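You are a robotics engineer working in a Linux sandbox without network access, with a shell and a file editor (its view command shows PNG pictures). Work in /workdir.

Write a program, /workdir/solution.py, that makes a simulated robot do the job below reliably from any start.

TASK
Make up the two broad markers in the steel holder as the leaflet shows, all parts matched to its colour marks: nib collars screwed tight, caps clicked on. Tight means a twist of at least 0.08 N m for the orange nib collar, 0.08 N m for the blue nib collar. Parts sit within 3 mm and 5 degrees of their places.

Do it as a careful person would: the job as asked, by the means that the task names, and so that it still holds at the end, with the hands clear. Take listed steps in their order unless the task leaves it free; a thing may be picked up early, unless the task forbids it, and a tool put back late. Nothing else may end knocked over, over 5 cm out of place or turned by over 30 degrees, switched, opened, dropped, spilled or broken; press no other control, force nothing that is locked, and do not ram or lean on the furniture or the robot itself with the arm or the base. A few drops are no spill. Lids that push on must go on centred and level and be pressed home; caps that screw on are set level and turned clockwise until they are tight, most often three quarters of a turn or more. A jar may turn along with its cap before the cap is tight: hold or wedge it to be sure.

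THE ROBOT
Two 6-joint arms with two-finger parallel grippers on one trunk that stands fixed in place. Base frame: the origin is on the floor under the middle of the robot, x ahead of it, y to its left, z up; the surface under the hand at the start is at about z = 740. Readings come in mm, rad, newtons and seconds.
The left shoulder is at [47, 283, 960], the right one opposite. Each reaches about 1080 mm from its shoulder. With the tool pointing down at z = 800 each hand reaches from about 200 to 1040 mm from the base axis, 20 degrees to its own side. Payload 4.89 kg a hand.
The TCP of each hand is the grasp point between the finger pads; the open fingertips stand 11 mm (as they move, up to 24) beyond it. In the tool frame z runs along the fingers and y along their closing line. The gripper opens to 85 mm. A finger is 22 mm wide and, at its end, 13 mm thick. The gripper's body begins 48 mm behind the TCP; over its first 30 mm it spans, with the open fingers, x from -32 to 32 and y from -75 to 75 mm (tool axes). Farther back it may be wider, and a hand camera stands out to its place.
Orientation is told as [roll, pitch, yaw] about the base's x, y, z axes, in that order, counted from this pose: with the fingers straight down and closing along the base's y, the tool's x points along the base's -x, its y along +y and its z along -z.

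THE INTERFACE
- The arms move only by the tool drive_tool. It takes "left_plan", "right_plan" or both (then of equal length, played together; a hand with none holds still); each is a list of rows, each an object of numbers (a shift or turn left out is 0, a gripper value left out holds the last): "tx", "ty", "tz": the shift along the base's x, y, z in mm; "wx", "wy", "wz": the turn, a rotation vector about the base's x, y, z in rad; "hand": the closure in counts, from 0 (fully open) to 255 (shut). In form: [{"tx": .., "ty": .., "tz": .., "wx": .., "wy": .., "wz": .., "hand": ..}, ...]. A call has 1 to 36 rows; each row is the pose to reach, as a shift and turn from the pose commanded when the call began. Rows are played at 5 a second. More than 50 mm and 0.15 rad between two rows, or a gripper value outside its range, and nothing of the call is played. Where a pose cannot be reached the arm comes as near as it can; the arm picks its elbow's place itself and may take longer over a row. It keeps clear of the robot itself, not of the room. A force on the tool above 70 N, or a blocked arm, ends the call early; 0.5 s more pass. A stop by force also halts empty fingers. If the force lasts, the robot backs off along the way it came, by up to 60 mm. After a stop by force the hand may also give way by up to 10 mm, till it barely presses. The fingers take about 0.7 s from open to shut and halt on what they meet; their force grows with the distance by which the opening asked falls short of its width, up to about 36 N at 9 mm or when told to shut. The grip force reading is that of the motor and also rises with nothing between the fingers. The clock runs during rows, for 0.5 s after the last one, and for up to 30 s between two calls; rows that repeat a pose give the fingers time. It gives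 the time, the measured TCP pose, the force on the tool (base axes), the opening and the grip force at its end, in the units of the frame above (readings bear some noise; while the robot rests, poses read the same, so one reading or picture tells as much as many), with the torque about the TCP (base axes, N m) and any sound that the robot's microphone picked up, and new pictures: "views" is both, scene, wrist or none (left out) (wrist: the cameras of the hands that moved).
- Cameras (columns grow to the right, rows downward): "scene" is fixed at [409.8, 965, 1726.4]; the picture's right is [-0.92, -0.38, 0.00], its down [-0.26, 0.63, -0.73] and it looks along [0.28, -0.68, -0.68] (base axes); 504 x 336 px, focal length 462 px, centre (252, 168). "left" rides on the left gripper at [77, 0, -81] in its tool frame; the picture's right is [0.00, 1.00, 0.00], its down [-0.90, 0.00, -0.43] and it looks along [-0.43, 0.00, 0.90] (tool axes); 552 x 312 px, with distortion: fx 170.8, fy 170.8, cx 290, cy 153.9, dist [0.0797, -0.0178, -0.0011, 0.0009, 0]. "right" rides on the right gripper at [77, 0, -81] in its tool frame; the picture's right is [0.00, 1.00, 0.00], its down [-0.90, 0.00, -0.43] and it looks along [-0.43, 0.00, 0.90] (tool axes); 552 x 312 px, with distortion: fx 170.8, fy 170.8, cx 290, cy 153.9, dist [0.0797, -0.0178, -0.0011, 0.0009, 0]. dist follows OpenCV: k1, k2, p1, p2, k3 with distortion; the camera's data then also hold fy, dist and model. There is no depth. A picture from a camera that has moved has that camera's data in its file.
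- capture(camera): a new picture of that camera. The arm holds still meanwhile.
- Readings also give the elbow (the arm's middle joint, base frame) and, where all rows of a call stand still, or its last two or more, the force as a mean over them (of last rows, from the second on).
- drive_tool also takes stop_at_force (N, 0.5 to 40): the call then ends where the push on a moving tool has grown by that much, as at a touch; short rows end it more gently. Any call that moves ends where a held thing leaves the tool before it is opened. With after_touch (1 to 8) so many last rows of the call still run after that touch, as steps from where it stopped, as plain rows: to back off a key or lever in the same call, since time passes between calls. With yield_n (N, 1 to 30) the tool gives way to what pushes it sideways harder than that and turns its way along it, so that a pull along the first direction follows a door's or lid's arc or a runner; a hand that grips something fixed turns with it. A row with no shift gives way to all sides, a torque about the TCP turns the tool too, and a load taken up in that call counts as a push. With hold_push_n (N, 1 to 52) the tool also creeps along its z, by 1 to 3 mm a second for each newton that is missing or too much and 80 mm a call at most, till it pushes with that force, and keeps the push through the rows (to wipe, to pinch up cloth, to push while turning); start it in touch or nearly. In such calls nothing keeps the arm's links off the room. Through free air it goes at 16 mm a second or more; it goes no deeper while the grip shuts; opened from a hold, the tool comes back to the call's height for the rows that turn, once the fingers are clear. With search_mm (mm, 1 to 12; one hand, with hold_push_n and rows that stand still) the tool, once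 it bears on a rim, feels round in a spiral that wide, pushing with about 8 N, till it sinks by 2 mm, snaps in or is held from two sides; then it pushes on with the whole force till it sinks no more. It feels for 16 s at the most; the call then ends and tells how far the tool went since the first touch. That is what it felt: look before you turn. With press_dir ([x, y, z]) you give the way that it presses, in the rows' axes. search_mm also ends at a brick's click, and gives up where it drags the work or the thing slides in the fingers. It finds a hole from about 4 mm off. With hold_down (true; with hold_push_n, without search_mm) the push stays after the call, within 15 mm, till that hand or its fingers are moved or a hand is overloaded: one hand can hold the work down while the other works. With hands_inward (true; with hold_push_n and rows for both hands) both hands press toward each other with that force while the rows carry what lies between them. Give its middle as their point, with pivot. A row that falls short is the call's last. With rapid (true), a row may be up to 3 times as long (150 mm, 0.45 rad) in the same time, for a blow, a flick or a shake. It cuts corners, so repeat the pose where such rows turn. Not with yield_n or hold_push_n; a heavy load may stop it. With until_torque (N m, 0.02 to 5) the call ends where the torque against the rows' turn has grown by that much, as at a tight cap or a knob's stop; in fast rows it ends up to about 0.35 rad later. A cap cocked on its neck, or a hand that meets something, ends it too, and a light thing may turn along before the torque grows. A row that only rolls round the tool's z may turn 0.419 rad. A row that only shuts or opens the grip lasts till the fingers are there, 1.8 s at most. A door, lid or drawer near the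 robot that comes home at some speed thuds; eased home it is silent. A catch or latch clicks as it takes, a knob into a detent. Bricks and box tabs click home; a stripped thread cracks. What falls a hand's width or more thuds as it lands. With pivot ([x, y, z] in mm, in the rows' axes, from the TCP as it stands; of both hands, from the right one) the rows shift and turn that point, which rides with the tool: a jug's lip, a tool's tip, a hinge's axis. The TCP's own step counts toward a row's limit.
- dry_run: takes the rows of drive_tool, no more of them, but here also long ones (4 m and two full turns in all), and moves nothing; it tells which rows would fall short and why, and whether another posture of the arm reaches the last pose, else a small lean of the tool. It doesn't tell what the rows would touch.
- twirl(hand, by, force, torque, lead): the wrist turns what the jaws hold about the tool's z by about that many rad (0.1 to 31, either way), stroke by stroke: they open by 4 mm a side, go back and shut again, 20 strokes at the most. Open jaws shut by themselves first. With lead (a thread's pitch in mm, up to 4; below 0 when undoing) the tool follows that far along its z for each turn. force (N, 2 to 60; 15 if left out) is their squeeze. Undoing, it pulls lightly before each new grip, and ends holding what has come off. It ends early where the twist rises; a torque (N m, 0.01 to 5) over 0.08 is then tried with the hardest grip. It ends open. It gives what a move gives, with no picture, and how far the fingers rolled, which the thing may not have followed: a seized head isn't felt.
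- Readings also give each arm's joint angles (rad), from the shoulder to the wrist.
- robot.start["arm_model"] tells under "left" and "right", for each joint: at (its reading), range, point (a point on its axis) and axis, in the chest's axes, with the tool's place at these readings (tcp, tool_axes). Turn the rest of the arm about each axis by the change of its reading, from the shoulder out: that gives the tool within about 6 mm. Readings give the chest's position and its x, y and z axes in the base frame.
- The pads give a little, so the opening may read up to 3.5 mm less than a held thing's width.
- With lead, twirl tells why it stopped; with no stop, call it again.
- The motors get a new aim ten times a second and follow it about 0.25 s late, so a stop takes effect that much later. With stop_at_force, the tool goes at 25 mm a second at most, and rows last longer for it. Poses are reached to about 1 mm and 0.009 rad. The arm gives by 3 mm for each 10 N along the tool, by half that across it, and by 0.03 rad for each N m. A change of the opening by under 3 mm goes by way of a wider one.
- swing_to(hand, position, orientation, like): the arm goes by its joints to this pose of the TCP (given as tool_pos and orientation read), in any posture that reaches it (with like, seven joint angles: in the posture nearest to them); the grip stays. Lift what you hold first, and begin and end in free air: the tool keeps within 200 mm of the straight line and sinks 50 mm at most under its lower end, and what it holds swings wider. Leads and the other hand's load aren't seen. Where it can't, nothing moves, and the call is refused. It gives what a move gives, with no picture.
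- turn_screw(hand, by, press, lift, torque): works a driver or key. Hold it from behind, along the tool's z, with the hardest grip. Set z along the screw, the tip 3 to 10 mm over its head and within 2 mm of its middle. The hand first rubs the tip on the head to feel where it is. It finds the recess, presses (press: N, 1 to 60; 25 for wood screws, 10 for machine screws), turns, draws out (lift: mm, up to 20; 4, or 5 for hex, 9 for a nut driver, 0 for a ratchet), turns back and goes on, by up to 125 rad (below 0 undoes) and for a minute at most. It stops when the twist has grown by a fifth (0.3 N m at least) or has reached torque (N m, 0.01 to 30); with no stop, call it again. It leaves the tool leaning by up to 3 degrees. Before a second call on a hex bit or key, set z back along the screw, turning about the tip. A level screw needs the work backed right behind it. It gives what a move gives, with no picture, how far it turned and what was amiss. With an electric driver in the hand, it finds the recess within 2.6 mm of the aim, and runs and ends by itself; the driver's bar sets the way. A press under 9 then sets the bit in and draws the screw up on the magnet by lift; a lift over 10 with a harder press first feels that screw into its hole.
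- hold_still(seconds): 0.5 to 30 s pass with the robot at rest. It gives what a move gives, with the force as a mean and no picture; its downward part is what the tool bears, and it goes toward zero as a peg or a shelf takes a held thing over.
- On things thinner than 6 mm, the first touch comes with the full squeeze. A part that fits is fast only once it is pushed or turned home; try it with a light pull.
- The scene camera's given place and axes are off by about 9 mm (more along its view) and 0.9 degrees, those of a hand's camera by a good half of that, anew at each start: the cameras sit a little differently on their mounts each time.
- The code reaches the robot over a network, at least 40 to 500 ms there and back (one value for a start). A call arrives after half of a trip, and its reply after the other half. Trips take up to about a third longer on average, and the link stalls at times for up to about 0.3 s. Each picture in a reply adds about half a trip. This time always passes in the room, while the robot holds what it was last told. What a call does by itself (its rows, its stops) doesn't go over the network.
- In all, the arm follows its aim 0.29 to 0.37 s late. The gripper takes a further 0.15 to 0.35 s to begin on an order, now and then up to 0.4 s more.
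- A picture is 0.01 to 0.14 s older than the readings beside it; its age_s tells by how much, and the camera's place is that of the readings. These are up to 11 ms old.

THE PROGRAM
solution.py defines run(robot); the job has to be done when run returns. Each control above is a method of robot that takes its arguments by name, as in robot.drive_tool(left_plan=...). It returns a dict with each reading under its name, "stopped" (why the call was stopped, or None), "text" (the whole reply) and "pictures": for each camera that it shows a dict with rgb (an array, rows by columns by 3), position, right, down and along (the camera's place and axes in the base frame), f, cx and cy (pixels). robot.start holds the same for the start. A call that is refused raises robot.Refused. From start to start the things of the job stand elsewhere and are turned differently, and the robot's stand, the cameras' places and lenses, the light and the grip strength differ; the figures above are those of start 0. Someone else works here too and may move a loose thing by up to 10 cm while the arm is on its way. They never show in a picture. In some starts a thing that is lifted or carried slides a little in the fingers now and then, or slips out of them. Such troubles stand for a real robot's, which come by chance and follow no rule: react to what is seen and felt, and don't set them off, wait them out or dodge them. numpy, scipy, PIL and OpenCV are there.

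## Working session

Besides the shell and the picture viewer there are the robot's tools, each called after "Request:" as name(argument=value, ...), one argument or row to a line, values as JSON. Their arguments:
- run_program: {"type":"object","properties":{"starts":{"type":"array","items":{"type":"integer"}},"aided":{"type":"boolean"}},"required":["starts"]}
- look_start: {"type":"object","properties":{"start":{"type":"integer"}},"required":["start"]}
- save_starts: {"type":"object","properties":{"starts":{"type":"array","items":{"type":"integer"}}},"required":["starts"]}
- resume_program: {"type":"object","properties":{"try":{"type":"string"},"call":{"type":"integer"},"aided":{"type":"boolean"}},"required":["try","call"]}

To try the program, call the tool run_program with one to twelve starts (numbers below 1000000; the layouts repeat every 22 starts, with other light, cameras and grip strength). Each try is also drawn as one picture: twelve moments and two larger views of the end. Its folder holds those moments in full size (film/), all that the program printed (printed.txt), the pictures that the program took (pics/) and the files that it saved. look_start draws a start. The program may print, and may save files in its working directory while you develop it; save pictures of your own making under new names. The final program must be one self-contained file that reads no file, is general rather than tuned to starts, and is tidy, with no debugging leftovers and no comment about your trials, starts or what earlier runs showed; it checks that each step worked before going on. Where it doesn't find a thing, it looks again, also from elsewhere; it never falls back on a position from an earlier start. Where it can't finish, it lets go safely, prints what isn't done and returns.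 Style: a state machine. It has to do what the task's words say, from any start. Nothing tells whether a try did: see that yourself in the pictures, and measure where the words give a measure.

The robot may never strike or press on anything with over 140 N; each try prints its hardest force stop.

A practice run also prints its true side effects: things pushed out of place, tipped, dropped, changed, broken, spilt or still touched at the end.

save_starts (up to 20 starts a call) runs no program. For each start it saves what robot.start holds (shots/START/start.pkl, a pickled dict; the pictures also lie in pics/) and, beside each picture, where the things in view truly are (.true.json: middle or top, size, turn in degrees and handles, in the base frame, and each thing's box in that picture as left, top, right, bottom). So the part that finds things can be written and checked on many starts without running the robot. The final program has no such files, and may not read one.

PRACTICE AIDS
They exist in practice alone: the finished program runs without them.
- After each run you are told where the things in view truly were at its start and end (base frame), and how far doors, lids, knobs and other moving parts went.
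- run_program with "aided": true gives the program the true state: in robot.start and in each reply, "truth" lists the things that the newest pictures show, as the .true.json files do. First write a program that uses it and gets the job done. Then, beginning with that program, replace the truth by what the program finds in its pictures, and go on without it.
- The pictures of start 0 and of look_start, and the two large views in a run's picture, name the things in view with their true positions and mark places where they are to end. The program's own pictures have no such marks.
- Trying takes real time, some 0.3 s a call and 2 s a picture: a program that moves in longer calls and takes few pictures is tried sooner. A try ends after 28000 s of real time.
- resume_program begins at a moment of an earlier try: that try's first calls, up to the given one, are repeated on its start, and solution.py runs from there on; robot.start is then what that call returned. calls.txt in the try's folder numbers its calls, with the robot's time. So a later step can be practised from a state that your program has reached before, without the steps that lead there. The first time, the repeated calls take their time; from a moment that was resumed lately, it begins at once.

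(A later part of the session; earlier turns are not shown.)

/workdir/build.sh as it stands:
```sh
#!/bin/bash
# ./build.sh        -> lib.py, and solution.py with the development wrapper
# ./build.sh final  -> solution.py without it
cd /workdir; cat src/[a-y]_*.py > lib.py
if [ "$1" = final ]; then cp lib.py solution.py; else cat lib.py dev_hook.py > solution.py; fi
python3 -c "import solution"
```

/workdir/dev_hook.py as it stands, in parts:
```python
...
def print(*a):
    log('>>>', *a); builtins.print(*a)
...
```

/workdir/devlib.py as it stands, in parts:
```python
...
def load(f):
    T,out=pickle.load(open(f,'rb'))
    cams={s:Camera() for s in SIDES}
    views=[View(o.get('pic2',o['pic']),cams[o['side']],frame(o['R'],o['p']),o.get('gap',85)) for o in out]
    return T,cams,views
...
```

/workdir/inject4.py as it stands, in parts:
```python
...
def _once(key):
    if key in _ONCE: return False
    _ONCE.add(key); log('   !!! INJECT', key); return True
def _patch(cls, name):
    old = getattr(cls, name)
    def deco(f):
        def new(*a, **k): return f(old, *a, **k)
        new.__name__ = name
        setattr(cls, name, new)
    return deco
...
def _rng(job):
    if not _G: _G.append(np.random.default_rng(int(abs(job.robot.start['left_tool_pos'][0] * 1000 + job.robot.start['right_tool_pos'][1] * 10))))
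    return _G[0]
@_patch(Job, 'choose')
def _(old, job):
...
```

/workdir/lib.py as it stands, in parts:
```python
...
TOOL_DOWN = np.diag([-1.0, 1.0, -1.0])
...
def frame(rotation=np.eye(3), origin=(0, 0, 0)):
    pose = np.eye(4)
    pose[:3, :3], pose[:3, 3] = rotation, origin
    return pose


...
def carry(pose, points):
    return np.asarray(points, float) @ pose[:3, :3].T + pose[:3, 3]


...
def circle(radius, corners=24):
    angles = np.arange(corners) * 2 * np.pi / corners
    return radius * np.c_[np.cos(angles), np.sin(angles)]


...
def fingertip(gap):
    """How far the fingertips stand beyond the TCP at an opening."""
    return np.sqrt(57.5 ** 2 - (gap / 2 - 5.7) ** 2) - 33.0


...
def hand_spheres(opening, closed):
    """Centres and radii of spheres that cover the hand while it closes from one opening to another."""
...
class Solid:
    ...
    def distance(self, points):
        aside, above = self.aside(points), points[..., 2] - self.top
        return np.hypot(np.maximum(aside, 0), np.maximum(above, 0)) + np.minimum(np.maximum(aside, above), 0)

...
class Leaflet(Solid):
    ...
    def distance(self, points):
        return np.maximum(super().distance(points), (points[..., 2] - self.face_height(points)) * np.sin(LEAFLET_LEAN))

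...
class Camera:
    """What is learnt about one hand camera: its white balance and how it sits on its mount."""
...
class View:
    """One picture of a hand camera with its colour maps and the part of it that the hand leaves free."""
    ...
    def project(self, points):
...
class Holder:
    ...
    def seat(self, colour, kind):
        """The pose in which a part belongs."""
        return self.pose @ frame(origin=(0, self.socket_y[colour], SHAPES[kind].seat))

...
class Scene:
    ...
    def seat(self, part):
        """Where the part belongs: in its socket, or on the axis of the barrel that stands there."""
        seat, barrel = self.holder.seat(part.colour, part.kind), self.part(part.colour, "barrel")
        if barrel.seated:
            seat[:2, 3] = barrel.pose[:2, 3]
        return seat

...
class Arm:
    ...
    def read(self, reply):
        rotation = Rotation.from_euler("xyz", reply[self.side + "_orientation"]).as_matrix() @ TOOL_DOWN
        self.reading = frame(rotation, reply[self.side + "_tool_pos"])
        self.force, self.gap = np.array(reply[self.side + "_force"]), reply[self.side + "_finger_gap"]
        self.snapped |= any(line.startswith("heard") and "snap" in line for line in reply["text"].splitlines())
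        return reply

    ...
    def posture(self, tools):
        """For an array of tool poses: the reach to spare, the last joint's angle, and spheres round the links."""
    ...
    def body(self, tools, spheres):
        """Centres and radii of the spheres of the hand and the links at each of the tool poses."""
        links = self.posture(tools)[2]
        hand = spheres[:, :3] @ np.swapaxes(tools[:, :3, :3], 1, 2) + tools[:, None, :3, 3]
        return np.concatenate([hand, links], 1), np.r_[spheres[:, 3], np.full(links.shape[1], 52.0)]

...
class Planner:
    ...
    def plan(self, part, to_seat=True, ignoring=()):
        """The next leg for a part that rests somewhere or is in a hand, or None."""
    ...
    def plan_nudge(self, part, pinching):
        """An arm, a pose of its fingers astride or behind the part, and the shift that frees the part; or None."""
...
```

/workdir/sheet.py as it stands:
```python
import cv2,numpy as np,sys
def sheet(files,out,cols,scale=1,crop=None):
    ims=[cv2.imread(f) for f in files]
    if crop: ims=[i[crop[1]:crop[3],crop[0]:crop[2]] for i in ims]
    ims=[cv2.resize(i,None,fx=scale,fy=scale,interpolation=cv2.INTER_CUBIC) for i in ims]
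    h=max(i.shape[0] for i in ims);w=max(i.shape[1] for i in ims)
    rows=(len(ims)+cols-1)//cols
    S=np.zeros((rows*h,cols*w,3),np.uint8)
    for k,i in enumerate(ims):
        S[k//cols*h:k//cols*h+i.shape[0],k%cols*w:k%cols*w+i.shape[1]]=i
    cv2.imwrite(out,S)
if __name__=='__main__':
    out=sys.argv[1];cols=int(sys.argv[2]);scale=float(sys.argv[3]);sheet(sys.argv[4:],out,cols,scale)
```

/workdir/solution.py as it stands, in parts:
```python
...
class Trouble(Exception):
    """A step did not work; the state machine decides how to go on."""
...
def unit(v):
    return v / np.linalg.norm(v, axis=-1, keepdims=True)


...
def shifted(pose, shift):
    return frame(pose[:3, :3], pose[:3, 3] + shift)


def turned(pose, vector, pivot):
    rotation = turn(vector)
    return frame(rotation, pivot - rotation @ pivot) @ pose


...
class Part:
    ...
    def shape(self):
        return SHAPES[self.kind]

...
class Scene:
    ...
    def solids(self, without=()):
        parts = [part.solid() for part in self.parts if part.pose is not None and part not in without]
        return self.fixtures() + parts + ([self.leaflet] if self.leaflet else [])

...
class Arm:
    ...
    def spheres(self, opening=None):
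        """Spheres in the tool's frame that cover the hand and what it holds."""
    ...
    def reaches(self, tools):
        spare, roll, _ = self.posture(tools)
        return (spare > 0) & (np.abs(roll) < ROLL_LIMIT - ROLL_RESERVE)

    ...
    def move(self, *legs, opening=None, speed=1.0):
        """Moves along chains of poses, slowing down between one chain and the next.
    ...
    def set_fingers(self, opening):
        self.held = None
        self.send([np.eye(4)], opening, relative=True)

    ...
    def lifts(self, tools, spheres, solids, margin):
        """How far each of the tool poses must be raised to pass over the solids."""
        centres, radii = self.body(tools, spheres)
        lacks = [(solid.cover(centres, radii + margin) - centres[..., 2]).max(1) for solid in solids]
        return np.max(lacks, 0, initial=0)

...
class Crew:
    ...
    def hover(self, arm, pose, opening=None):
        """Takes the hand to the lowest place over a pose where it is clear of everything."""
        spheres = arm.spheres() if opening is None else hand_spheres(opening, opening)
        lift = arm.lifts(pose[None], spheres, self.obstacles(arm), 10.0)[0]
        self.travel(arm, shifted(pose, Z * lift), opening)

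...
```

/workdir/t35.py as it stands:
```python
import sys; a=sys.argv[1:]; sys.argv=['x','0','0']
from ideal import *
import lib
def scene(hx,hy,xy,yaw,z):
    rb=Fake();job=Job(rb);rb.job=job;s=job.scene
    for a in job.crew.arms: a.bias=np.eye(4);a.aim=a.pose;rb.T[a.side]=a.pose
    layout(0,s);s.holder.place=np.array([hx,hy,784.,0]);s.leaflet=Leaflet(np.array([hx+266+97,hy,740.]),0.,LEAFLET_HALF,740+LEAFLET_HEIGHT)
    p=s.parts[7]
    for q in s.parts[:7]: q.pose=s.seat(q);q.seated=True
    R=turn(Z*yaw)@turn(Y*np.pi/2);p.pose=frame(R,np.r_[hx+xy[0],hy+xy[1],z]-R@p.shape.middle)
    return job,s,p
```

View /workdir/tmp/gap166.png

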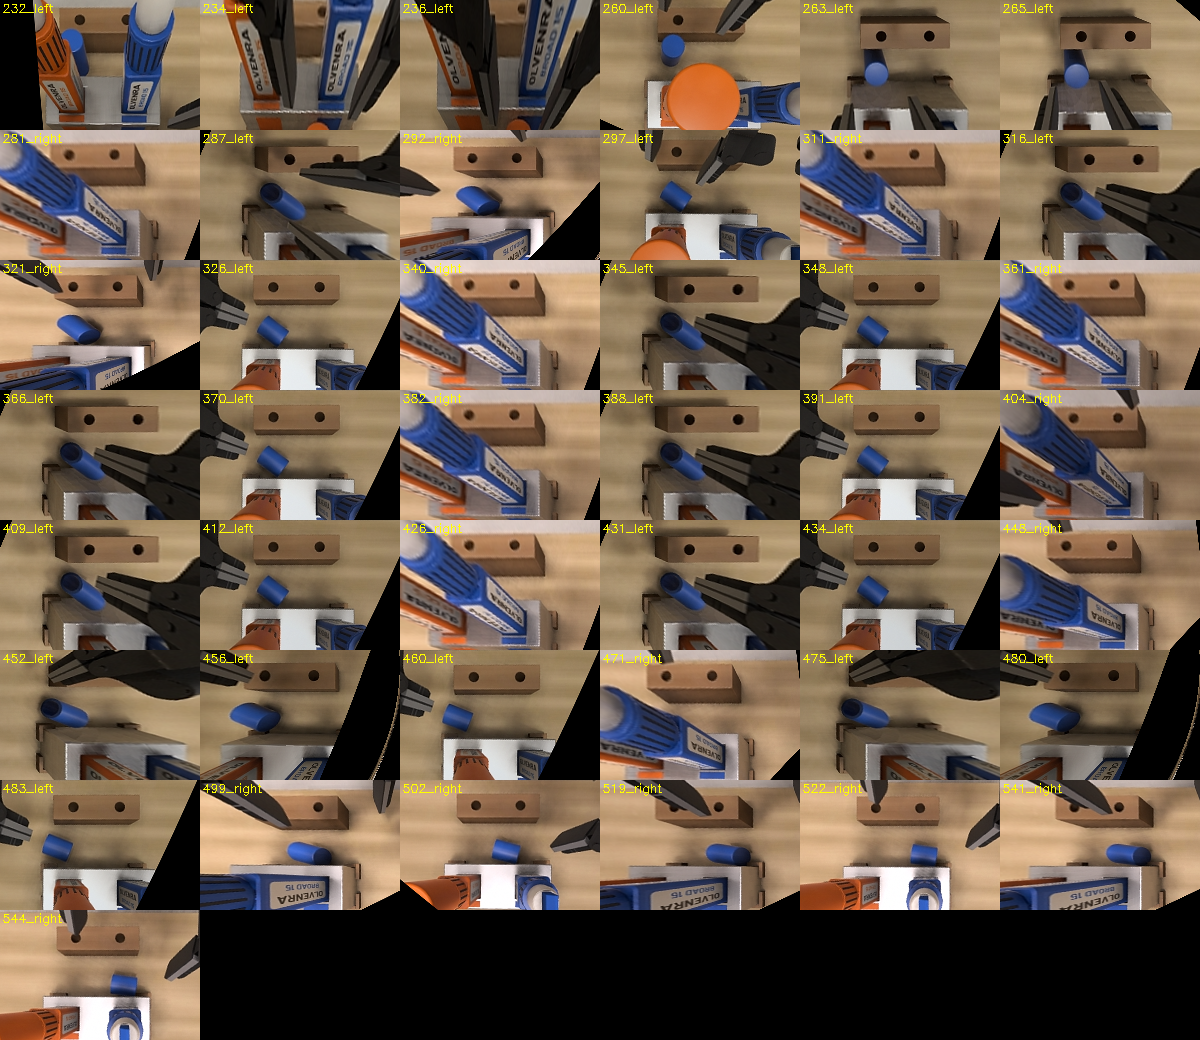

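```bash
cd /workdir; cat ideal.py | head -80; cat > t38.py <<'E'
exec(open('t35.py').read())
import time
for xy,yaw in (((54,28),50),((54,28),40),((50,40),70),((47,-7),90)):
  job,s,p=scene(726,75,xy,np.radians(yaw),763.1)
  s.parts[5].pose=s.seat(s.parts[5])
  print(xy,yaw,'plan',job.planner.plan(p) is not None)
  for f in (1,3,6):
    p.failures=f
    for pin in (True,False):
        t0=time.time();r=job.planner.plan_nudge(p,pin)
        if r:
            tip=carry(r[1],Z*fingertip(0))
            print('  ',f,pin,r[0].side,'tip-part',(tip-p.middle).round(),'z',r[1][:3,2].round(2),'y',r[1][:3,1].round(1),'shift',r[2].round(),'%.0fs'%(time.time()-t0))
        else: print('  ',f,pin,None,'%.0fs'%(time.time()-t0))
E
python3 t38.py
```

```text
"""planner/route test on random layouts with an ideal robot and perfect sight: python3 ideal.py FROM TO [-v]"""
import os;os.environ['OMP_NUM_THREADS']='1'
import sys,pickle,time,lib,numpy as np,traceback
from lib import *
np.set_printoptions(precision=1,suppress=True,linewidth=200)
START=pickle.load(open('shots/0/start.pkl','rb'))
V='-v' in sys.argv
class Fake:
    class Refused(Exception): pass
    def __init__(s): s.start=START;s.job=None;s.rows=0;s.gap={k:85. for k in SIDES};s.T={};s.least=99
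    def reply(s):
        r={'text':'heard: snap rose to the torque','stopped':None}
        for k,T in s.T.items():
            r[k+'_orientation']=Rotation.from_matrix(T[:3,:3]@TOOL_DOWN).as_euler('xyz');r[k+'_tool_pos']=T[:3,3];r[k+'_force']=np.zeros(3);r[k+'_finger_gap']=s.gap[k]
        return r
    def drive_tool(s,**kw):
        k='left' if 'left_plan' in kw else 'right';rows=kw[k+'_plan'];T0=s.T[k];s.rows+=len(rows);arm=s.job.crew.arms[k=='right'];prev=T0;Ts=[]
        assert len(rows)<=36
        for r in rows:
            T=frame(turn([r['wx'],r['wy'],r['wz']])@T0[:3,:3],T0[:3,3]+[r['tx'],r['ty'],r['tz']])
            d,a=apart(prev,T);assert d<50 and a<.15,(d,a);prev=T;Ts.append(T)
            if 'hand' in r:
                s.gap[k]=85.2-.3347*r['hand']
                if r['hand']>252: s.gap[k]=s.job.part.shape.width
        sp,roll,_=arm.posture(np.array(Ts))
        if sp.min()<-4.5 or np.abs(roll).max()>3.054: raise Trouble('OUT OF REACH spare %.0f roll %.2f'%(sp.min(),np.abs(roll).max()))
        s.T[k]=T;return s.reply()
    def twirl(s,**kw): return s.reply()
def layout(seed,scene):
    g=np.random.default_rng(seed)
    hx=g.choice([726,726,726,776]);hy=g.choice([-75,-25,25,75,125])
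    scene.holder=Holder([hx,hy,784,0],1);yaw=g.uniform(-.3,.18)
    scene.leaflet=Leaflet(np.array([hx+g.uniform(348,440),hy+g.uniform(-20,105),740]),yaw,LEAFLET_HALF,740+LEAFLET_HEIGHT)
    for p,slot in zip(scene.parts[2:4],scene.slots()[::-1]): p.pose=slot
    for p in scene.parts:
        while p.pose is None:
            xy=np.array([hx+g.uniform(-122,238),hy+g.uniform(-320,325),0]);lean=0 if g.random()<.72 else g.choice(p.shape.leans[1:])
            R=turn(Z*g.uniform(0,6.3))@turn(Y*lean);pose=frame(R,xy-R@p.shape.middle);c=carry(pose,p.shape.corners);lv=scene.level(c)
            if np.ptp(lv)>0 or lv[0]>750: continue
            pose=shifted(pose,Z*(lv[0]-c[:,2].min()+.4));pts=carry(pose,p.shape.points)
            if min(s.aside(pts).min() for s in scene.solids()[2:])<GAP or scene.leaflet.aside(pts).min()<15: continue
            p.pose=pose
GAP=float(os.environ.get('GAP',18))
def trial(seed):
    rb=Fake();job=Job(rb);rb.job=job;s=job.scene;msgs=[]
    for a in job.crew.arms: a.bias=np.eye(4);a.aim=a.pose;rb.T[a.side]=a.pose
    layout(seed,s);job.calibrated=True;log=[]
    lib.print=lambda *a:msgs.append(' '.join(map(str,a)))
    def look(arm):
        if arm.held: arm.held.pose=arm.pose@arm.grip
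    job.crew.look=look;s.refine=lambda *a:1.;s.open_end=lambda c:1.;s.track_holder=s.track_barrel=lambda *a,**k:True;job.update_grip=lambda v:0.
    s.fit_in_seat=lambda p,v:(1.,s.seat(p))
    for p in s.parts:
        def lose(p=p): p.seated=False
        p.lose=lose
    old=job.adopt
    def adopt(leg):
        if leg: log.append('%s%s:%.0f%s'%(job.part.colour[0],job.part.kind[:3],leg.cost,'' if leg.rest is None else 'r'))
        if V:
            import solution;print(job.part,job.part.middle,job.part.axis,leg and solution._desc(leg))
        return old(leg)
    job.adopt=adopt;mr=job.make_room
    def make_room(): log.append('ROOM');return mr()
    job.make_room=make_room
    def survey(): return job.choose
    job.survey=survey;t=time.process_time()
    try: job.run()
    except Exception: msgs.append(traceback.format_exc()[-500:])
    ok=msgs[-1].startswith('both')
    print(seed,'ok' if ok else 'FAIL','%.0fs rows %d'%(time.process_time()-t,rb.rows),' '.join(log)[:260],sorted(set(msgs[:-1] if ok else msgs)) or '',flush=True)
if __name__=='__main__':
    for seed in range(int(sys.argv[1]),int(sys.argv[2])): trial(seed)
(54, 28) 50 plan False
   1 True None 6s
   1 False left tip-part [  5. -40.  -6.] z [-0.3  0.  -0.9] y [-0.9  0.   0.3] shift [  0. 130.   0.] 7s
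   3 True None 7s
   3 False left tip-part [  5. -40.  -6.] z [-0.3  0.  -0.9] y [-0.9  0.   0.3] shift [  0. 130.   0.] 7s
   6 True None 7s
   6 False left tip-part [  5. -40.  -6.] z [-0.3  0.  -0.9] y [-0.9  0.   0.3] shift [  0. 130.   0.] 4s
(54, 28) 40 plan False
   1 True None 8s
   1 False left tip-part [  5. -40.  -6.] z [-0.3  0.  -0.9] y [-0.9  0.   0.3] shift [  0. 130.   0.] 8s
   3 True None 9s
   3 False left tip-part [  5. -40.  -6.] z [-0.3  0.  -0.9] y [-0.9  0.   0.3] shift [  0. 130.   0.] 9s
   6 True None 9s
   6 False left tip-part [  5. -40.  -6.] z [-0.3  0.  -0.9] y [-0.9  0.   0.3] shift [  0. 130.   0.] 7s
(50, 40) 70 plan False
   1 True None 7s
   1 False left tip-part [ 11. -39.  -6.] z [-0.3  0.  -0.9] y [-0.9  0.   0.3] shift [  0. 100.   0.] 8s
   3 True None 8s
   3 False left tip-part [ 11. -39.  -6.] z [-0.3  0.  -0.9] y [-0.9  0.   0.3] shift [  0. 100.   0.] 8s
   6 True None 7s
   6 False left tip-part [ 11. -39.  -6.] z [-0.3  0.  -0.9] y [-0.9  0.   0.3] shift [  0. 100.   0.] 10s
(47, -7) 90 plan False
   1 True None 9s
   1 False left tip-part [ 11. -35.  -6.] z [-0.3  0.  -0.9] y [-0.9  0.   0.3] shift [  0. 130.   0.] 11s
   3 True None 10s
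   3 False left tip-part [ 11. -35.  -6.] z [-0.3  0.  -0.9] y [-0.9  0.   0.3] shift [  0. 130.   0.] 10s
   6 True None 10s
   6 False left tip-part [  0. -35.  -6.] z [-0.3  0.  -0.9] y [-0. -1.  0.] shift [ 0. 40.  0.] 14s
```

```bash
cd /workdir; python3 - <<'E'
s=open('inject4.py').read()
s=s[:s.index("@_patch(Job, 'choose')")]+'''LOOSE = ['blue cap']
def _seat_all(job):
    for part in job.scene.parts:
        if str(part) not in LOOSE:
            part.pose = job.scene.holder.seat(part.colour, part.kind)
            part.seated = part.fastened = part.done = True
@_patch(Job, 'calibrate')
def _(old, job):
    _seat_all(job)
    state = old(job)
    _seat_all(job)
    return state
FAILURE_BUDGET = 4
'''
open('inject6.py','w').write(s)
E
./build.sh; cat inject6.py >> solution.py; python3 -c "import solution"
```

```text
(no output)
```

Request:
resume_program(
  try="033_start166",
  call=252,
  aided=true,
)

```text
start 166: the program ran to its end; ended at 729 s after 0 calls; force stops 0; side effects: none; picture: runs/034_start166/film.png
truly, at the start (base frame, mm): orange marker barrel middle [766.0, 217.0, 793.0], turned 11.0 degrees; orange ink cartridge middle [841.0, 43.0, 798.0], turned -90.0 degrees; blue marker barrel middle [771.0, 282.0, 793.0], turned 17.0 degrees; blue ink cartridge middle [841.0, 107.0, 798.0], turned -90.0 degrees; orange nib collar middle [718.0, 394.0, 767.0], turned 23.0 degrees; orange broad marker cap middle [667.0, 52.0, 766.0], turned 87.0 degrees; blue nib collar middle [789.0, 37.0, 775.0], turned -178.0 degrees; blue broad marker cap middle [801.0, 115.0, 766.0], turned -87.0 degrees; steel marker holder middle [726.0, 75.0, 766.0], turned -90.0 degrees; marker project board middle [766.0, 75.0,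 757.0], turned -90.0 degrees
truly, at the end (base frame, mm): orange marker barrel middle [727.0, 114.0, 801.0], turned 90.0 degrees; orange ink cartridge middle [841.0, 43.0, 798.0], turned -90.0 degrees; blue marker barrel middle [726.0, 35.0, 801.0], turned -88.0 degrees; blue ink cartridge middle [841.0, 107.0, 798.0], turned -90.0 degrees; orange nib collar middle [796.0, 350.0, 767.0], turned 13.0 degrees; orange broad marker cap middle [679.0, 46.0, 766.0], turned 58.0 degrees; blue nib collar middle [726.0, 35.0, 863.0], turned -169.0 degrees; blue broad marker cap middle [801.0, 115.0, 766.0], turned -87.0 degrees; steel marker holder middle [726.0, 75.0, 766.0], turned -90.0 degrees; marker project board middle [766.0, 75.0, 757.0], turned -90.0 degrees; broad marker leaflet middle [1079.0, 136.0, 873.0], turned -80.0 degrees
Traceback (most recent call last):
  File "solution.py", line 2115, in run
    Job(spy).run()
    ~~~^^^^^
  File "solution.py", line 1588, in __init__
    self.crew = Crew(robot, self.scene)
                ~~~~^^^^^^^^^^^^^^^^^^^
  File "solution.py", line 1491, in __init__
    scene.take_in(arm.view(robot.start))
                  ~~~~~~~~^^^^^^^^^^^^^
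  File "solution.py", line 1033, in view
    picture = reply["pictures"][self.side]
              ~~~~~~~~~~~~~~~~~^^^^^^^^^^^
KeyError: 'right'

clock 729 calls 0 pics 1 cpu 1
```

```bash
cd /workdir; python3 - <<'E'
s=open('inject4.py').read()
s=s[:s.index("@_patch(Job, 'choose')")]+'''_N = [0]
DROPS = 3
@_patch(Job, 'transfer')
def _(old, job):
    g, part, arm = _rng(job), job.part, job.arm
    away = abs((part.middle - job.scene.holder.place[:3])[1]) > 0
    if str(part) == 'blue cap' and _N[0] < DROPS and away:
        for k in range(200):
            spot = carry(job.scene.holder.pose, (g.uniform(55, 75), g.uniform(-35, 35), -20))
            pose = shifted(arm.aim, spot - carry(arm.aim @ arm.grip, part.shape.middle))
            pose = turned(pose, Z * g.uniform(-3, 3), spot)
            pose = turned(pose, g.uniform(0, 1.2) * unit(np.r_[g.normal(size=2), 0]), spot)
            lift = arm.lifts(pose[None], arm.spheres(part.shape.opening), job.scene.solids([part]), 10.0)[0]
            tilt = abs((pose @ arm.grip)[2, 2])
            if pose[2, 2] < -0.5 and lift < 25 + k / 4 and tilt < 0.65 and arm.reaches(shifted(pose, Z * 140)) and arm.reaches(pose): break
        _N[0] += 1
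        _once('drop %d k %d lift %.0f' % (_N[0], k, lift))
        job.crew.hover(arm, pose)
        held = arm.held
        arm.set_fingers(part.shape.opening)
        if arm.reaches(shifted(arm.aim, Z * 50)): arm.move([shifted(arm.aim, Z * 50)], speed=0.4)
        arm.gap = 0
        arm.held = held
        part.failures = 0
        raise Trouble('injected drop')
    return old(job)
FAILURE_BUDGET = 6
'''
open('inject7.py','w').write(s)
E
./build.sh; cat inject7.py >> solution.py; python3 -c "import solution"
```

```text
(no output)
```

Request:
run_program(
  starts=[166,165,171],
  aided=true,
)

```text
start 166: the program ran to its end; ended at 908 s after 296 calls; force stops 0; side effects: none; picture: runs/035_start166/film.png
truly, at the start (base frame, mm): orange marker barrel middle [766.0, 217.0, 793.0], turned 11.0 degrees; orange ink cartridge middle [841.0, 43.0, 798.0], turned -90.0 degrees; blue marker barrel middle [771.0, 282.0, 793.0], turned 17.0 degrees; blue ink cartridge middle [841.0, 107.0, 798.0], turned -90.0 degrees; orange nib collar middle [718.0, 394.0, 767.0], turned 23.0 degrees; orange broad marker cap middle [667.0, 52.0, 766.0], turned 87.0 degrees; blue nib collar middle [789.0, 37.0, 775.0], turned -178.0 degrees; blue broad marker cap middle [801.0, 115.0, 766.0], turned -87.0 degrees; steel marker holder middle [726.0, 75.0, 766.0], turned -90.0 degrees; marker project board middle [766.0, 75.0, 757.0], turned -90.0 degrees
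truly, at the end (base frame, mm): orange marker barrel middle [726.0, 114.0, 801.0], turned 91.0 degrees; blue marker barrel middle [726.0, 34.0, 801.0], turned -90.0 degrees; orange nib collar middle [726.0, 114.0, 863.0], turned 17.0 degrees; orange broad marker cap middle [726.0, 114.0, 879.0], turned 98.0 degrees; blue nib collar middle [726.0, 34.0, 863.0], turned -179.0 degrees; blue broad marker cap middle [726.0, 34.0, 879.0], turned -136.0 degrees
transfer: the left arm finds no free way
transfer: the left arm finds no free way
transfer: injected drop
both markers are made up
clock 908 calls 296 pics 75 cpu 86

start 165: the program ran to its end; ended at 1216 s after 367 calls; force stops 0; side effects: none; picture: runs/035_start165/film.png
truly, at the start (base frame, mm): orange marker barrel middle [929.0, 147.0, 785.0], turned 9.0 degrees; orange ink cartridge middle [841.0, -7.0, 798.0], turned -90.0 degrees; blue marker barrel middle [640.0, 107.0, 793.0], turned -107.0 degrees; blue ink cartridge middle [841.0, 57.0, 798.0], turned -90.0 degrees; orange nib collar middle [805.0, 247.0, 775.0], turned 6.0 degrees; orange broad marker cap middle [889.0, 13.0, 766.0], turned 179.0 degrees; blue nib collar middle [784.0, -110.0, 775.0], turned -115.0 degrees; blue broad marker cap middle [854.0, -160.0, 766.0], turned 158.0 degrees; steel marker holder middle [726.0, 25.0, 766.0], turned -90.0 degrees; marker project board middle [766.0, 25.0, 757.0], turned -90.0 degrees
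truly, at the end (base frame, mm): orange marker barrel middle [726.0, 65.0, 801.0], turned -2.0 degrees; blue marker barrel middle [725.0, -15.0, 801.0], turned 178.0 degrees; orange nib collar middle [726.0, 65.0, 863.0], turned 11.0 degrees; orange broad marker cap middle [726.0, 65.0, 879.0], turned -166.0 degrees; blue nib collar middle [725.0, -15.0, 863.0], turned -136.0 degrees; blue broad marker cap middle [725.0, -15.0, 879.0], turned -92.0 degrees
transfer: injected drop
transfer: injected drop
transfer: injected drop
both markers are made up
clock 1216 calls 367 pics 90 cpu 161

start 171: the program ran to its end; ended at 1348 s after 419 calls; force stops 0; side effects: none; picture: runs/035_start171/film.png
truly, at the start (base frame, mm): orange marker barrel middle [973.0, 239.0, 785.0], turned 22.0 degrees; orange ink cartridge middle [891.0, 93.0, 798.0], turned -90.0 degrees; blue marker barrel middle [708.0, 211.0, 793.0], turned -13.0 degrees; blue ink cartridge middle [891.0, 157.0, 798.0], turned -90.0 degrees; orange nib collar middle [939.0, 301.0, 775.0], turned 105.0 degrees; orange broad marker cap middle [690.0, 144.0, 766.0], turned 29.0 degrees; blue nib collar middle [660.0, -17.0, 767.0], turned 93.0 degrees; blue broad marker cap middle [822.0, -80.0, 766.0], turned 116.0 degrees; steel marker holder middle [776.0, 125.0, 766.0], turned -90.0 degrees; marker project board middle [816.0, 125.0, 757.0], turned -90.0 degrees
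truly, at the end (base frame, mm): orange marker barrel middle [777.0, 164.0, 801.0], turned -1.0 degrees; blue marker barrel middle [776.0, 84.0, 801.0], turned -90.0 degrees; orange nib collar middle [777.0, 164.0, 863.0], turned 104.0 degrees; orange broad marker cap middle [777.0, 164.0, 879.0], turned 74.0 degrees; blue nib collar middle [776.0, 84.0, 863.0], turned 96.0 degrees; blue broad marker cap middle [776.0, 84.0, 879.0], turned 35.0 degrees
the orange barrel has slid in the fingers
transfer: injected drop
transfer: injected drop
transfer: injected drop
the blue cap has slid in the fingers
lower: the blue cap stopped 26 mm too high
both markers are made up
clock 1348 calls 419 pics 98 cpu 166
```

```bash
cd /workdir; for s in 166 165 171; do echo == $s; awk '/INJECT/{p=1} p' runs/035_start$s/log.txt | awk '/^\[/{n=($0 ~ /NUDGE/)} n||/INJECT|find_part|>>>/' | grep -v -E 'aim-pose|belief|views.: .wrist' | cut -c1-190; done
```

```text
== 166
   !!! INJECT drop 1 k 199 lift 64
>>> transfer: the left arm finds no free way
   !!! INJECT drop 2 k 167 lift 55
>>> transfer: the left arm finds no free way
   !!! INJECT drop 3 k 73 lift 40
>>> transfer: injected drop
      .find_part blue cap views 2 (array([801.5,  59.6, 763.1]), array([1. , 0.1, 0. ]))
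>>> both markers are made up
== 165
   !!! INJECT drop 1 k 155 lift 45
>>> transfer: injected drop
      .find_part blue cap views 2 (array([796.6,  15.6, 766.3]), array([0., 0., 1.]))
   !!! INJECT drop 2 k 164 lift 30
>>> transfer: injected drop
      .find_part blue cap views 2 (array([799.9,  42.5, 763. ]), array([-0.6, -0.8,  0. ]))
[843s cpu 93] NUDGE blue cap
    #267 drive l 17  [814.3  76.  846.2] f [ 0.6 -0.8 -0.8] gap 44.0  
    #268 drive l 15  [806.   82.1 850.3] f [-0.4 -0.8  0.2] gap 44.0  
      .refine blue cap 0.94 [799.5  42.  763. ]
      .adopt none
      .plan_nudge none
      .plan_nudge left tool [802.2  -1.2 778.5] z [-0.13, 0.13, -0.98] shift [  1.3 130.    0. ]
    #270 drive l 7  [805.7  82.1 901.1] f [-0.5  0.1  0.1] gap 44.0  
    #271 drive l 13  [800.6   0.1 861.8] f [ 0.3  0.5 -0.2] gap 0.0  
    #272 drive l 1  [801.6  -1.7 861.9] f [-0.5  0.5  0. ] gap 0.0  
    #273 drive l 18 {'stop_a': 3} [801.7  -2.2 778.1] f [-0.2 -0.5  0.4] gap 0.0  
    #274 drive l 35 {'stop_a': 6} [803.6 124.1 778.5] f [0.2 0.2 0.1] gap 0.0  
    #275 drive l 2 {'stop_a': 6} [803.5 128.1 777.9] f [ 0.4 -0.1  0.7] gap 0.0  
      .find_part blue cap views 2 (array([773.9, 152. , 763. ]), array([ 0.7, -0.7,  0. ]))
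   !!! INJECT drop 3 k 199 lift 154
>>> transfer: injected drop
      .find_part blue cap views 2 (array([778.1,  -1.1, 766.4]), array([0., 0., 1.]))
[1011s cpu 130] NUDGE blue cap
    #307 drive l 10  [804.    4.6 853.3] f [0.2 0.5 0.2] gap 44.7  
      .refine blue cap 0.75 [778.3  -1.2 766.8]
      .adopt none
      .plan_nudge left tool [795.4  36.3 779.6] z [-0.24, -0.24, -0.94] shift [  -1.3 -130.     0. ]
    #309 drive l 18  [800.6  21.5 875.9] f [ 0.3  0.1 -0.4] gap 0.0  
    #310 drive l 20  [795.8  37.2 822.9] f [ 0.   0.8 -0.6] gap 0.0  
    #311 drive l 10 {'stop_a': 3} [795.6  37.2 779. ] f [ 0.1  0.1 -0.6] gap 0.0  
    #312 drive l 35 {'stop_a': 6} [794.8 -89.7 778.7] f [ 0.1 -0.7 -0.1] gap 0.0  
    #313 drive l 2 {'stop_a': 6} [794.3 -93.6 778.6] f [-0.1 -0.6  0.3] gap 0.0  
      .find_part blue cap views 2 (array([ 763.1, -102.7,  766.4]), array([0., 0., 1.]))
>>> both markers are made up
== 171
   !!! INJECT drop 1 k 133 lift 48
>>> transfer: injected drop
      .find_part blue cap views 2 (array([838.1, 140.8, 766.5]), array([0., 0., 1.]))
   !!! INJECT drop 2 k 85 lift 39
>>> transfer: injected drop
      .find_part blue cap views 2 (array([828.6, 170.2, 763.1]), array([0.5, 0.9, 0. ]))
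[847s cpu 80] NUDGE blue cap
    #275 drive l 17  [840.6 203.8 852.1] f [-0.2  0.   0. ] gap 44.0  
    #276 drive l 15  [836.  208.9 851. ] f [-0.2  0.1 -0.5] gap 44.0  
      .refine blue cap 0.89 [828.7 169.9 763.1]
      .adopt none
      .plan_nudge none
      .plan_nudge left tool [842.3 210.2 779.7] z [-0.34, 0.0, -0.94] shift [ -0.6 -70.    0. ]
    #278 drive l 17  [839.4 209.9 888.3] f [-0.4  0.   0.1] gap 0.0  
    #279 drive l 15  [841.4 210.6 812.4] f [ 0.3 -0.9  0.3] gap 0.0  
    #280 drive l 1  [842.5 210.3 810.7] f [-0.9 -0.7 -0.8] gap 0.0  
    #281 drive l 8 {'stop_a': 3} [842.4 210.1 779.8] f [ 0.2 -0.1  0.1] gap 0.0  
    #282 drive l 20 {'stop_a': 6} [841.8 189.1 779.3] f [-0.3 -0.3  0.4] gap 0.0 stopped in row 8 (left hand): touch 
      .find_part blue cap views 2 (array([837. , 155.3, 763.1]), array([0.2, 1. , 0. ]))
[948s cpu 120] NUDGE blue cap
    #297 drive l 18  [854.5 193.5 850.8] f [ 0.2 -0.6  0.1] gap 0.0  
    #298 drive l 8  [844.1 193.9 850.7] f [-0.1  0.3  0. ] gap 0.0  
      .refine blue cap 0.92 [836.9 153.9 763.1]
      .adopt none
      .plan_nudge none
      .plan_nudge left tool [851.9 115.9 778.6] z [-0.18, 0.0, -0.98] shift [  0.8 100.    0. ]
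    #300 drive l 5  [844.4 193.7 883.1] f [-0.2 -0.4  0.5] gap 0.0  
    #301 drive l 13  [851.6 116.2 813.9] f [-0.2  0.2 -0.7] gap 0.0  
    #302 drive l 8 {'stop_a': 3} [851.5 116.6 778.7] f [ 0.2 -0.2  0. ] gap 0.0  
    #303 drive l 28 {'stop_a': 6} [853.1 217.  778.8] f [ 0.6  0.7 -0.5] gap 0.0  
      .find_part blue cap views 2 (array([817.6, 230.7, 763.1]), array([ 0.8, -0.5,  0. ]))
   !!! INJECT drop 3 k 131 lift 39
>>> transfer: injected drop
      .find_part blue cap views 2 (array([842. , 128.4, 763.1]), array([ 1., -0.,  0.]))
>>> the blue cap has slid in the fingers
>>> lower: the blue cap stopped 26 mm too high
>>> both markers are made up
```

```bash
cd /workdir; python3 - <<'E'
L=[l.split() for l in open('runs/033_start166/calls.txt')]
L=[l for l in L if l and l[0].isdigit()]
t=[float(l[1]) for l in L]
print(' '.join('%s:%.1f'%(L[i][0],t[i]-t[i-1]) for i in range(240,len(L))))
E
python3 - <<'E'
import pickle
rec=pickle.load(open('/workdir/runs/035_start171/rec.pkl','rb'))
print(' '.join('%d:%.1f'%(i,rec[i]['clock']-rec[i-1]['clock']) for i in range(275,310)))
print(rec[282]['text'])
E
cd /workdir; ls runs/033_start166/film; python3 -c "
from sheet import sheet
import glob
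f=sorted(glob.glob('runs/033_start166/film/*'))
import cv2;print(cv2.imread(f[0]).shape)
sheet([f[7],f[9],f[10],f[11]],'tmp/f166.png',2,1)"
```

```text
241:4.5 242:1.6 243:0.9 244:1.4 245:4.3 246:1.7 247:5.1 248:0.9 249:15.2 250:4.9 251:4.3 252:0.9 253:22.8 254:2.1 255:0.9 256:2.3 257:3.1 258:4.7 259:0.8 260:4.6 261:0.9 262:2.0 263:4.3 264:4.3 265:0.9 266:1.2 267:4.3 268:4.3 269:1.7 270:0.9 271:1.4 272:4.2 273:1.7 274:4.9 275:0.9 276:13.5 277:4.9 278:3.8 279:0.9 280:19.1 281:3.5 282:0.8 283:2.4 284:3.1 285:4.7 286:0.8 287:4.5 288:0.8 289:2.3 290:4.3 291:4.4 292:0.8 293:1.4 294:4.3 295:4.3 296:1.6 297:0.9 298:12.4 299:3.7 300:0.8 301:20.5 302:3.5 303:2.3 304:3.2 305:4.4 306:0.9 307:4.4 308:0.8 309:2.0 310:4.2 311:4.3 312:0.9 313:1.3 314:4.3 315:4.3 316:1.7 317:0.8 318:14.5 319:3.6 320:0.9 321:14.8 322:3.5 323:2.3 324:3.1 325:4.7 326:0.9 327:4.4 328:0.8 329:2.2 330:4.3 331:4.3 332:0.8 333:1.3 334:4.3 335:4.3 336:1.7 337:0.8 338:13.0 339:3.6 340:0.9 341:23.9 342:3.5 343:2.3 344:3.1 345:4.7 346:0.9 347:4.4 348:0.9 349:2.5 350:4.3 351:4.3 352:0.9 353:1.3 354:4.2 355:4.4 356:1.6 357:0.9 358:13.7 359:3.7 360:0.8 361:17.6 362:3.5 363:0.8 364:2.3 365:3.2 366:4.4 367:0.9 368:4.4 369:0.9 370:1.9 371:4.3 372:4.3 373:0.8 374:1.4 375:4.3 376:4.3 377:1.7 378:0.8 379:14.4 380:3.6 381:0.9 382:20.7 383:2.7 384:4.3 385:2.4 386:3.3 387:3.5 388:0.9 389:3.8 390:0.9 391:2.6 392:4.3 393:4.7 394:0.8 395:1.6 396:4.5 397:4.1 398:1.1 399:1.4 400:4.1 401:2.7 402:0.8 403:13.8 404:3.0 405:0.9 406:31.9 407:4.1 408:3.1 409:4.5 410:0.8 411:4.4 412:0.9 413:2.6 414:4.2 415:4.8 416:0.8 417:1.5 418:4.5 419:4.1 420:0.9 421:1.3 422:4.1 423:2.7 424:0.8 425:11.6 426:3.1 427:0.9 428:27.5 429:0.9 430:2.2 431:4.7 432:3.5 433:4.2 434:4.3 435:0.9 436:4.4 437:1.6 438:0.9 439:2.2 440:4.1 441:4.5 442:0.8 443:16.4 444:3.7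 445:0.9 446:26.3 447:4.7 448:4.1 449:4.4 450:2.3 451:3.0 452:3.1 453:4.3 454:3.1 455:0.8 456:1.3 457:4.3 458:4.3 459:0.8 460:4.8 461:0.9 462:13.0 463:3.3 464:0.9 465:31.0 466:4.8 467:4.1 468:4.5 469:0.8 470:2.3 471:1.5 472:1.2 473:3.1 474:4.1 475:3.1 476:0.9 477:1.2 478:4.3 479:4.3 480:0.9 481:4.6 482:0.8 483:10.6 484:3.3 485:0.9 486:31.4 487:2.7 488:1.9 489:3.0 490:3.4 491:4.3 492:2.0 493:0.9 494:4.2 495:2.5 496:0.9 497:1.8 498:4.5
275:14.9 276:3.7 277:1.0 278:30.0 279:3.8 280:0.9 281:2.4 282:2.2 283:4.8 284:4.2 285:0.9 286:4.5 287:1.7 288:1.0 289:1.9 290:4.4 291:5.4 292:0.9 293:2.0 294:5.2 295:4.1 296:1.0 297:16.0 298:2.4 299:0.9 300:24.2 301:3.3 302:2.4 303:6.4 304:3.4 305:4.3 306:1.0 307:4.5 308:0.9 309:5.4
clock: 905.9
left_tool_pos: [841.8, 189.1, 779.3]
left_orientation: [-0.354, -0.005, -1.58]
left_force: [-0.3, -0.3, 0.4]
left_moment: [0.0, -0.02, 0.02]
left_finger_gap: 0.0
left_gripper_force: 20.4
left_joint angles: [0.11, 1.251, 0.0, 0.456, 1.354, 1.531, -1.478]
left_elbow: [459.3, 368.2, 1095.4]
right_tool_pos: [520.1, -469.6, 1010.4]
right_orientation: [0.003, 0.007, 0.005]
right_force: [0.1, -1.0, 0.1]
right_moment: [0.0, 0.01, 0.0]
right_finger_gap: 85.2
right_gripper_force: 0.2
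right_joint angles: [-0.401, -0.058, 0.0, 1.969, 1.904, 1.571, -0.407]
right_elbow: [42.1, -406.3, 1383.8]
left joints allow a turn about the tool's z of: [1.571, -4.538]
chest position: [-0.1, -0.2, 960.0]
chest axes: [[1.0, -0.0001, 0.0], [0.0001, 1.0, 0.0001], [0.0, -0.0001, 1.0]]
stopped in row 8 (left hand): the force on the tool changed by as much as was asked; the commanded pose now lies on the row's line, as far along as the tool got
00_0s.png
01_41s.png
02_111s.png
03_162s.png
04_232s.png
05_375s.png
06_608s.png
07_936s.png
08_1113s.png
09_1325s.png
10_1634s.png
11_1828s.png
(400, 640, 3)
```

View /workdir/tmp/f166.png

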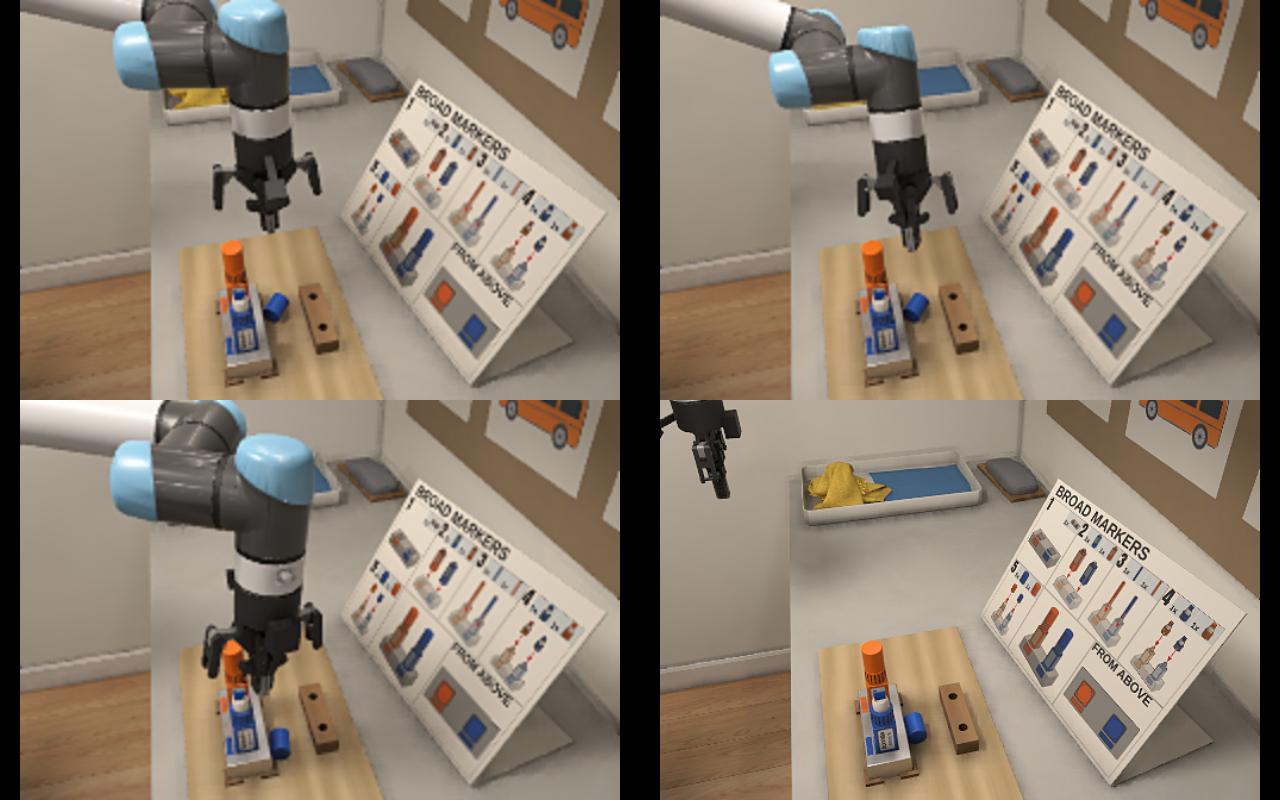

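```bash
cd /workdir; cat > t39.py <<'E'
exec(open('t35.py').read())
job,s,p=scene(726,75,(54,28),np.radians(50),763.1)
arm,t,shift=job.planner.plan_nudge(p,False)
sp=hand_spheres(0,0)
print(t.round(2))
for q in s.solids():
    cen,rad=arm.body(t[None],sp);d=q.distance(cen[0])-rad;k=d.argmin()
    print(q.centre.round(),q.half,round(q.top),'clear %.1f'%d[k],'sphere',sp[k].round() if k<len(sp) else 'link',(cen[0][k]-s.holder.place[:3]).round())
print(arm.posture(t[None])[:2])
E
python3 t39.py; python3 - <<'E'
import json,glob
f=glob.glob('/workdir/shots/0/**/*.true.json',recursive=True)[:1]
for t in json.load(open(f[0])) if f else []: print(t if isinstance(t,str) else {k:t[k] for k in t if k!='box'})
E
```

```text
[[ -0.   -0.9  -0.3 793.3]
 [ -1.    0.    0.   62.7]
 [  0.    0.3  -0.9 779.7]
 [  0.    0.    0.    1. ]]
[726.  75. 784.] (3000, 3000) 740 clear 12.5 sphere [-11. -13.  24.   0.] [ 71.  -1. -32.]
[766.  75. 784.] (130, 230) 748 clear 4.5 sphere [-11. -13.  24.   0.] [ 71.  -1. -32.]
[726.  75. 784.] (39, 82) 757 clear 8.9 sphere [-11.  13.  24.   0.] [ 47.  -1. -23.]
[726.  75. 784.] (31, 74) 784 clear 15.8 sphere [-11.  13.  24.   0.] [ 47.  -1. -23.]
[841.  75. 784.] (17, 60) 774 clear 8.8 sphere [-14. -28. -18.   4.] [100.   2.   3.]
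[726. 115. 801.] [15.6 15.6] 846 clear 18.5 sphere [-16.  58. -38.   5.] [26.  4. 51.]
[726.  35. 801.] [15.6 15.6] 846 clear 5.2 sphere [ 16.  58. -38.   5.] [ 26. -28.  51.]
[726. 115. 808.] [6.3 6.3] 855 clear 33.3 sphere [-16.  58. -38.   5.] [26.  4. 51.]
[726.  35. 808.] [6.3 6.3] 855 clear 17.0 sphere [ 16.  58. -38.   5.] [ 26. -28.  51.]
[726. 115. 863.] [14.7 14.7] 890 clear 24.9 sphere [-16.  58. -38.   5.] [26.  4. 51.]
[726.  35. 863.] [14.7 14.7] 890 clear 8.6 sphere [ 16.  58. -38.   5.] [ 26. -28.  51.]
[726. 115. 879.] [14.7 14.7] 897 clear 24.9 sphere [-16.  58. -38.   5.] [26.  4. 51.]
[780. 103. 763.] [18.3 14.7] 778 clear 6.5 sphere [-11.   9.  19.   0.] [ 53.  -1. -19.]
[1089.   75.  740.] (97.0, 212.0) 1007 clear 136.3 sphere [-16. -58. -38.   5.] [135.   4.  11.]
(array([22.4]), array([-1.8]))
time_s
things
```

```bash
cd /workdir; cat > t40.py <<'E'
import pickle,glob,cv2,numpy as np,sys
from lib import *
rec=pickle.load(open('runs/035_start171/rec.pkl','rb'))
fs=sorted(glob.glob('runs/035_start171/pics/*_left.png'),key=lambda f:int(f.split('/')[-1].split('_')[0]))
pics=[(i,r) for i,r in enumerate(rec) if isinstance(r,dict) and 'left' in r.get('pictures',{})]
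print(len(fs),len(pics))
want={}
for f,(i,r) in zip(fs[::-1],pics[::-1]):
    g=round(r['left_finger_gap']/5)*5
    want.setdefault(g,(f,r))
print({g:v[0][-14:] for g,v in want.items()})
out=[]
for g in sorted(want):
    f,r=want[g];p=dict(r['pictures']['left']);p['rgb']=cv2.imread(f)[...,::-1].copy()
    tool=frame(Rotation.from_euler('xyz',r['left_orientation']).as_matrix()@TOOL_DOWN,r['left_tool_pos'])
    v=View(p,Camera(),tool,r['left_finger_gap'])
    im=cv2.resize((255*(p['rgb'][...,::-1]/255.)**0.5).astype(np.uint8),None,fx=2,fy=2,interpolation=cv2.INTER_CUBIC)
    for y in range(-80,81,10):
        for z in range(-60,31,10):
            px=v.project(carry(tool,np.array([[0.,y,z]])))[0]*2+.5
            cv2.circle(im,tuple(px.astype(int).tolist()),2,(0,0,255) if z==0 or y==0 else (0,255,255),-1)
    cv2.putText(im,'gap %.0f'%r['left_finger_gap'],(150,260),0,1,(0,0,255),2)
    out.append(im[230:,130:1030])
cv2.imwrite('tmp/links.png',np.vstack(out[:4]))
E
python3 t40.py
```

```text
85 85
{45: 's/471_left.png', 30: 's/455_left.png', 0: 's/359_left.png', 15: 's/135_left.png', 25: 's/106_left.png', 85: 's/046_left.png'}
```

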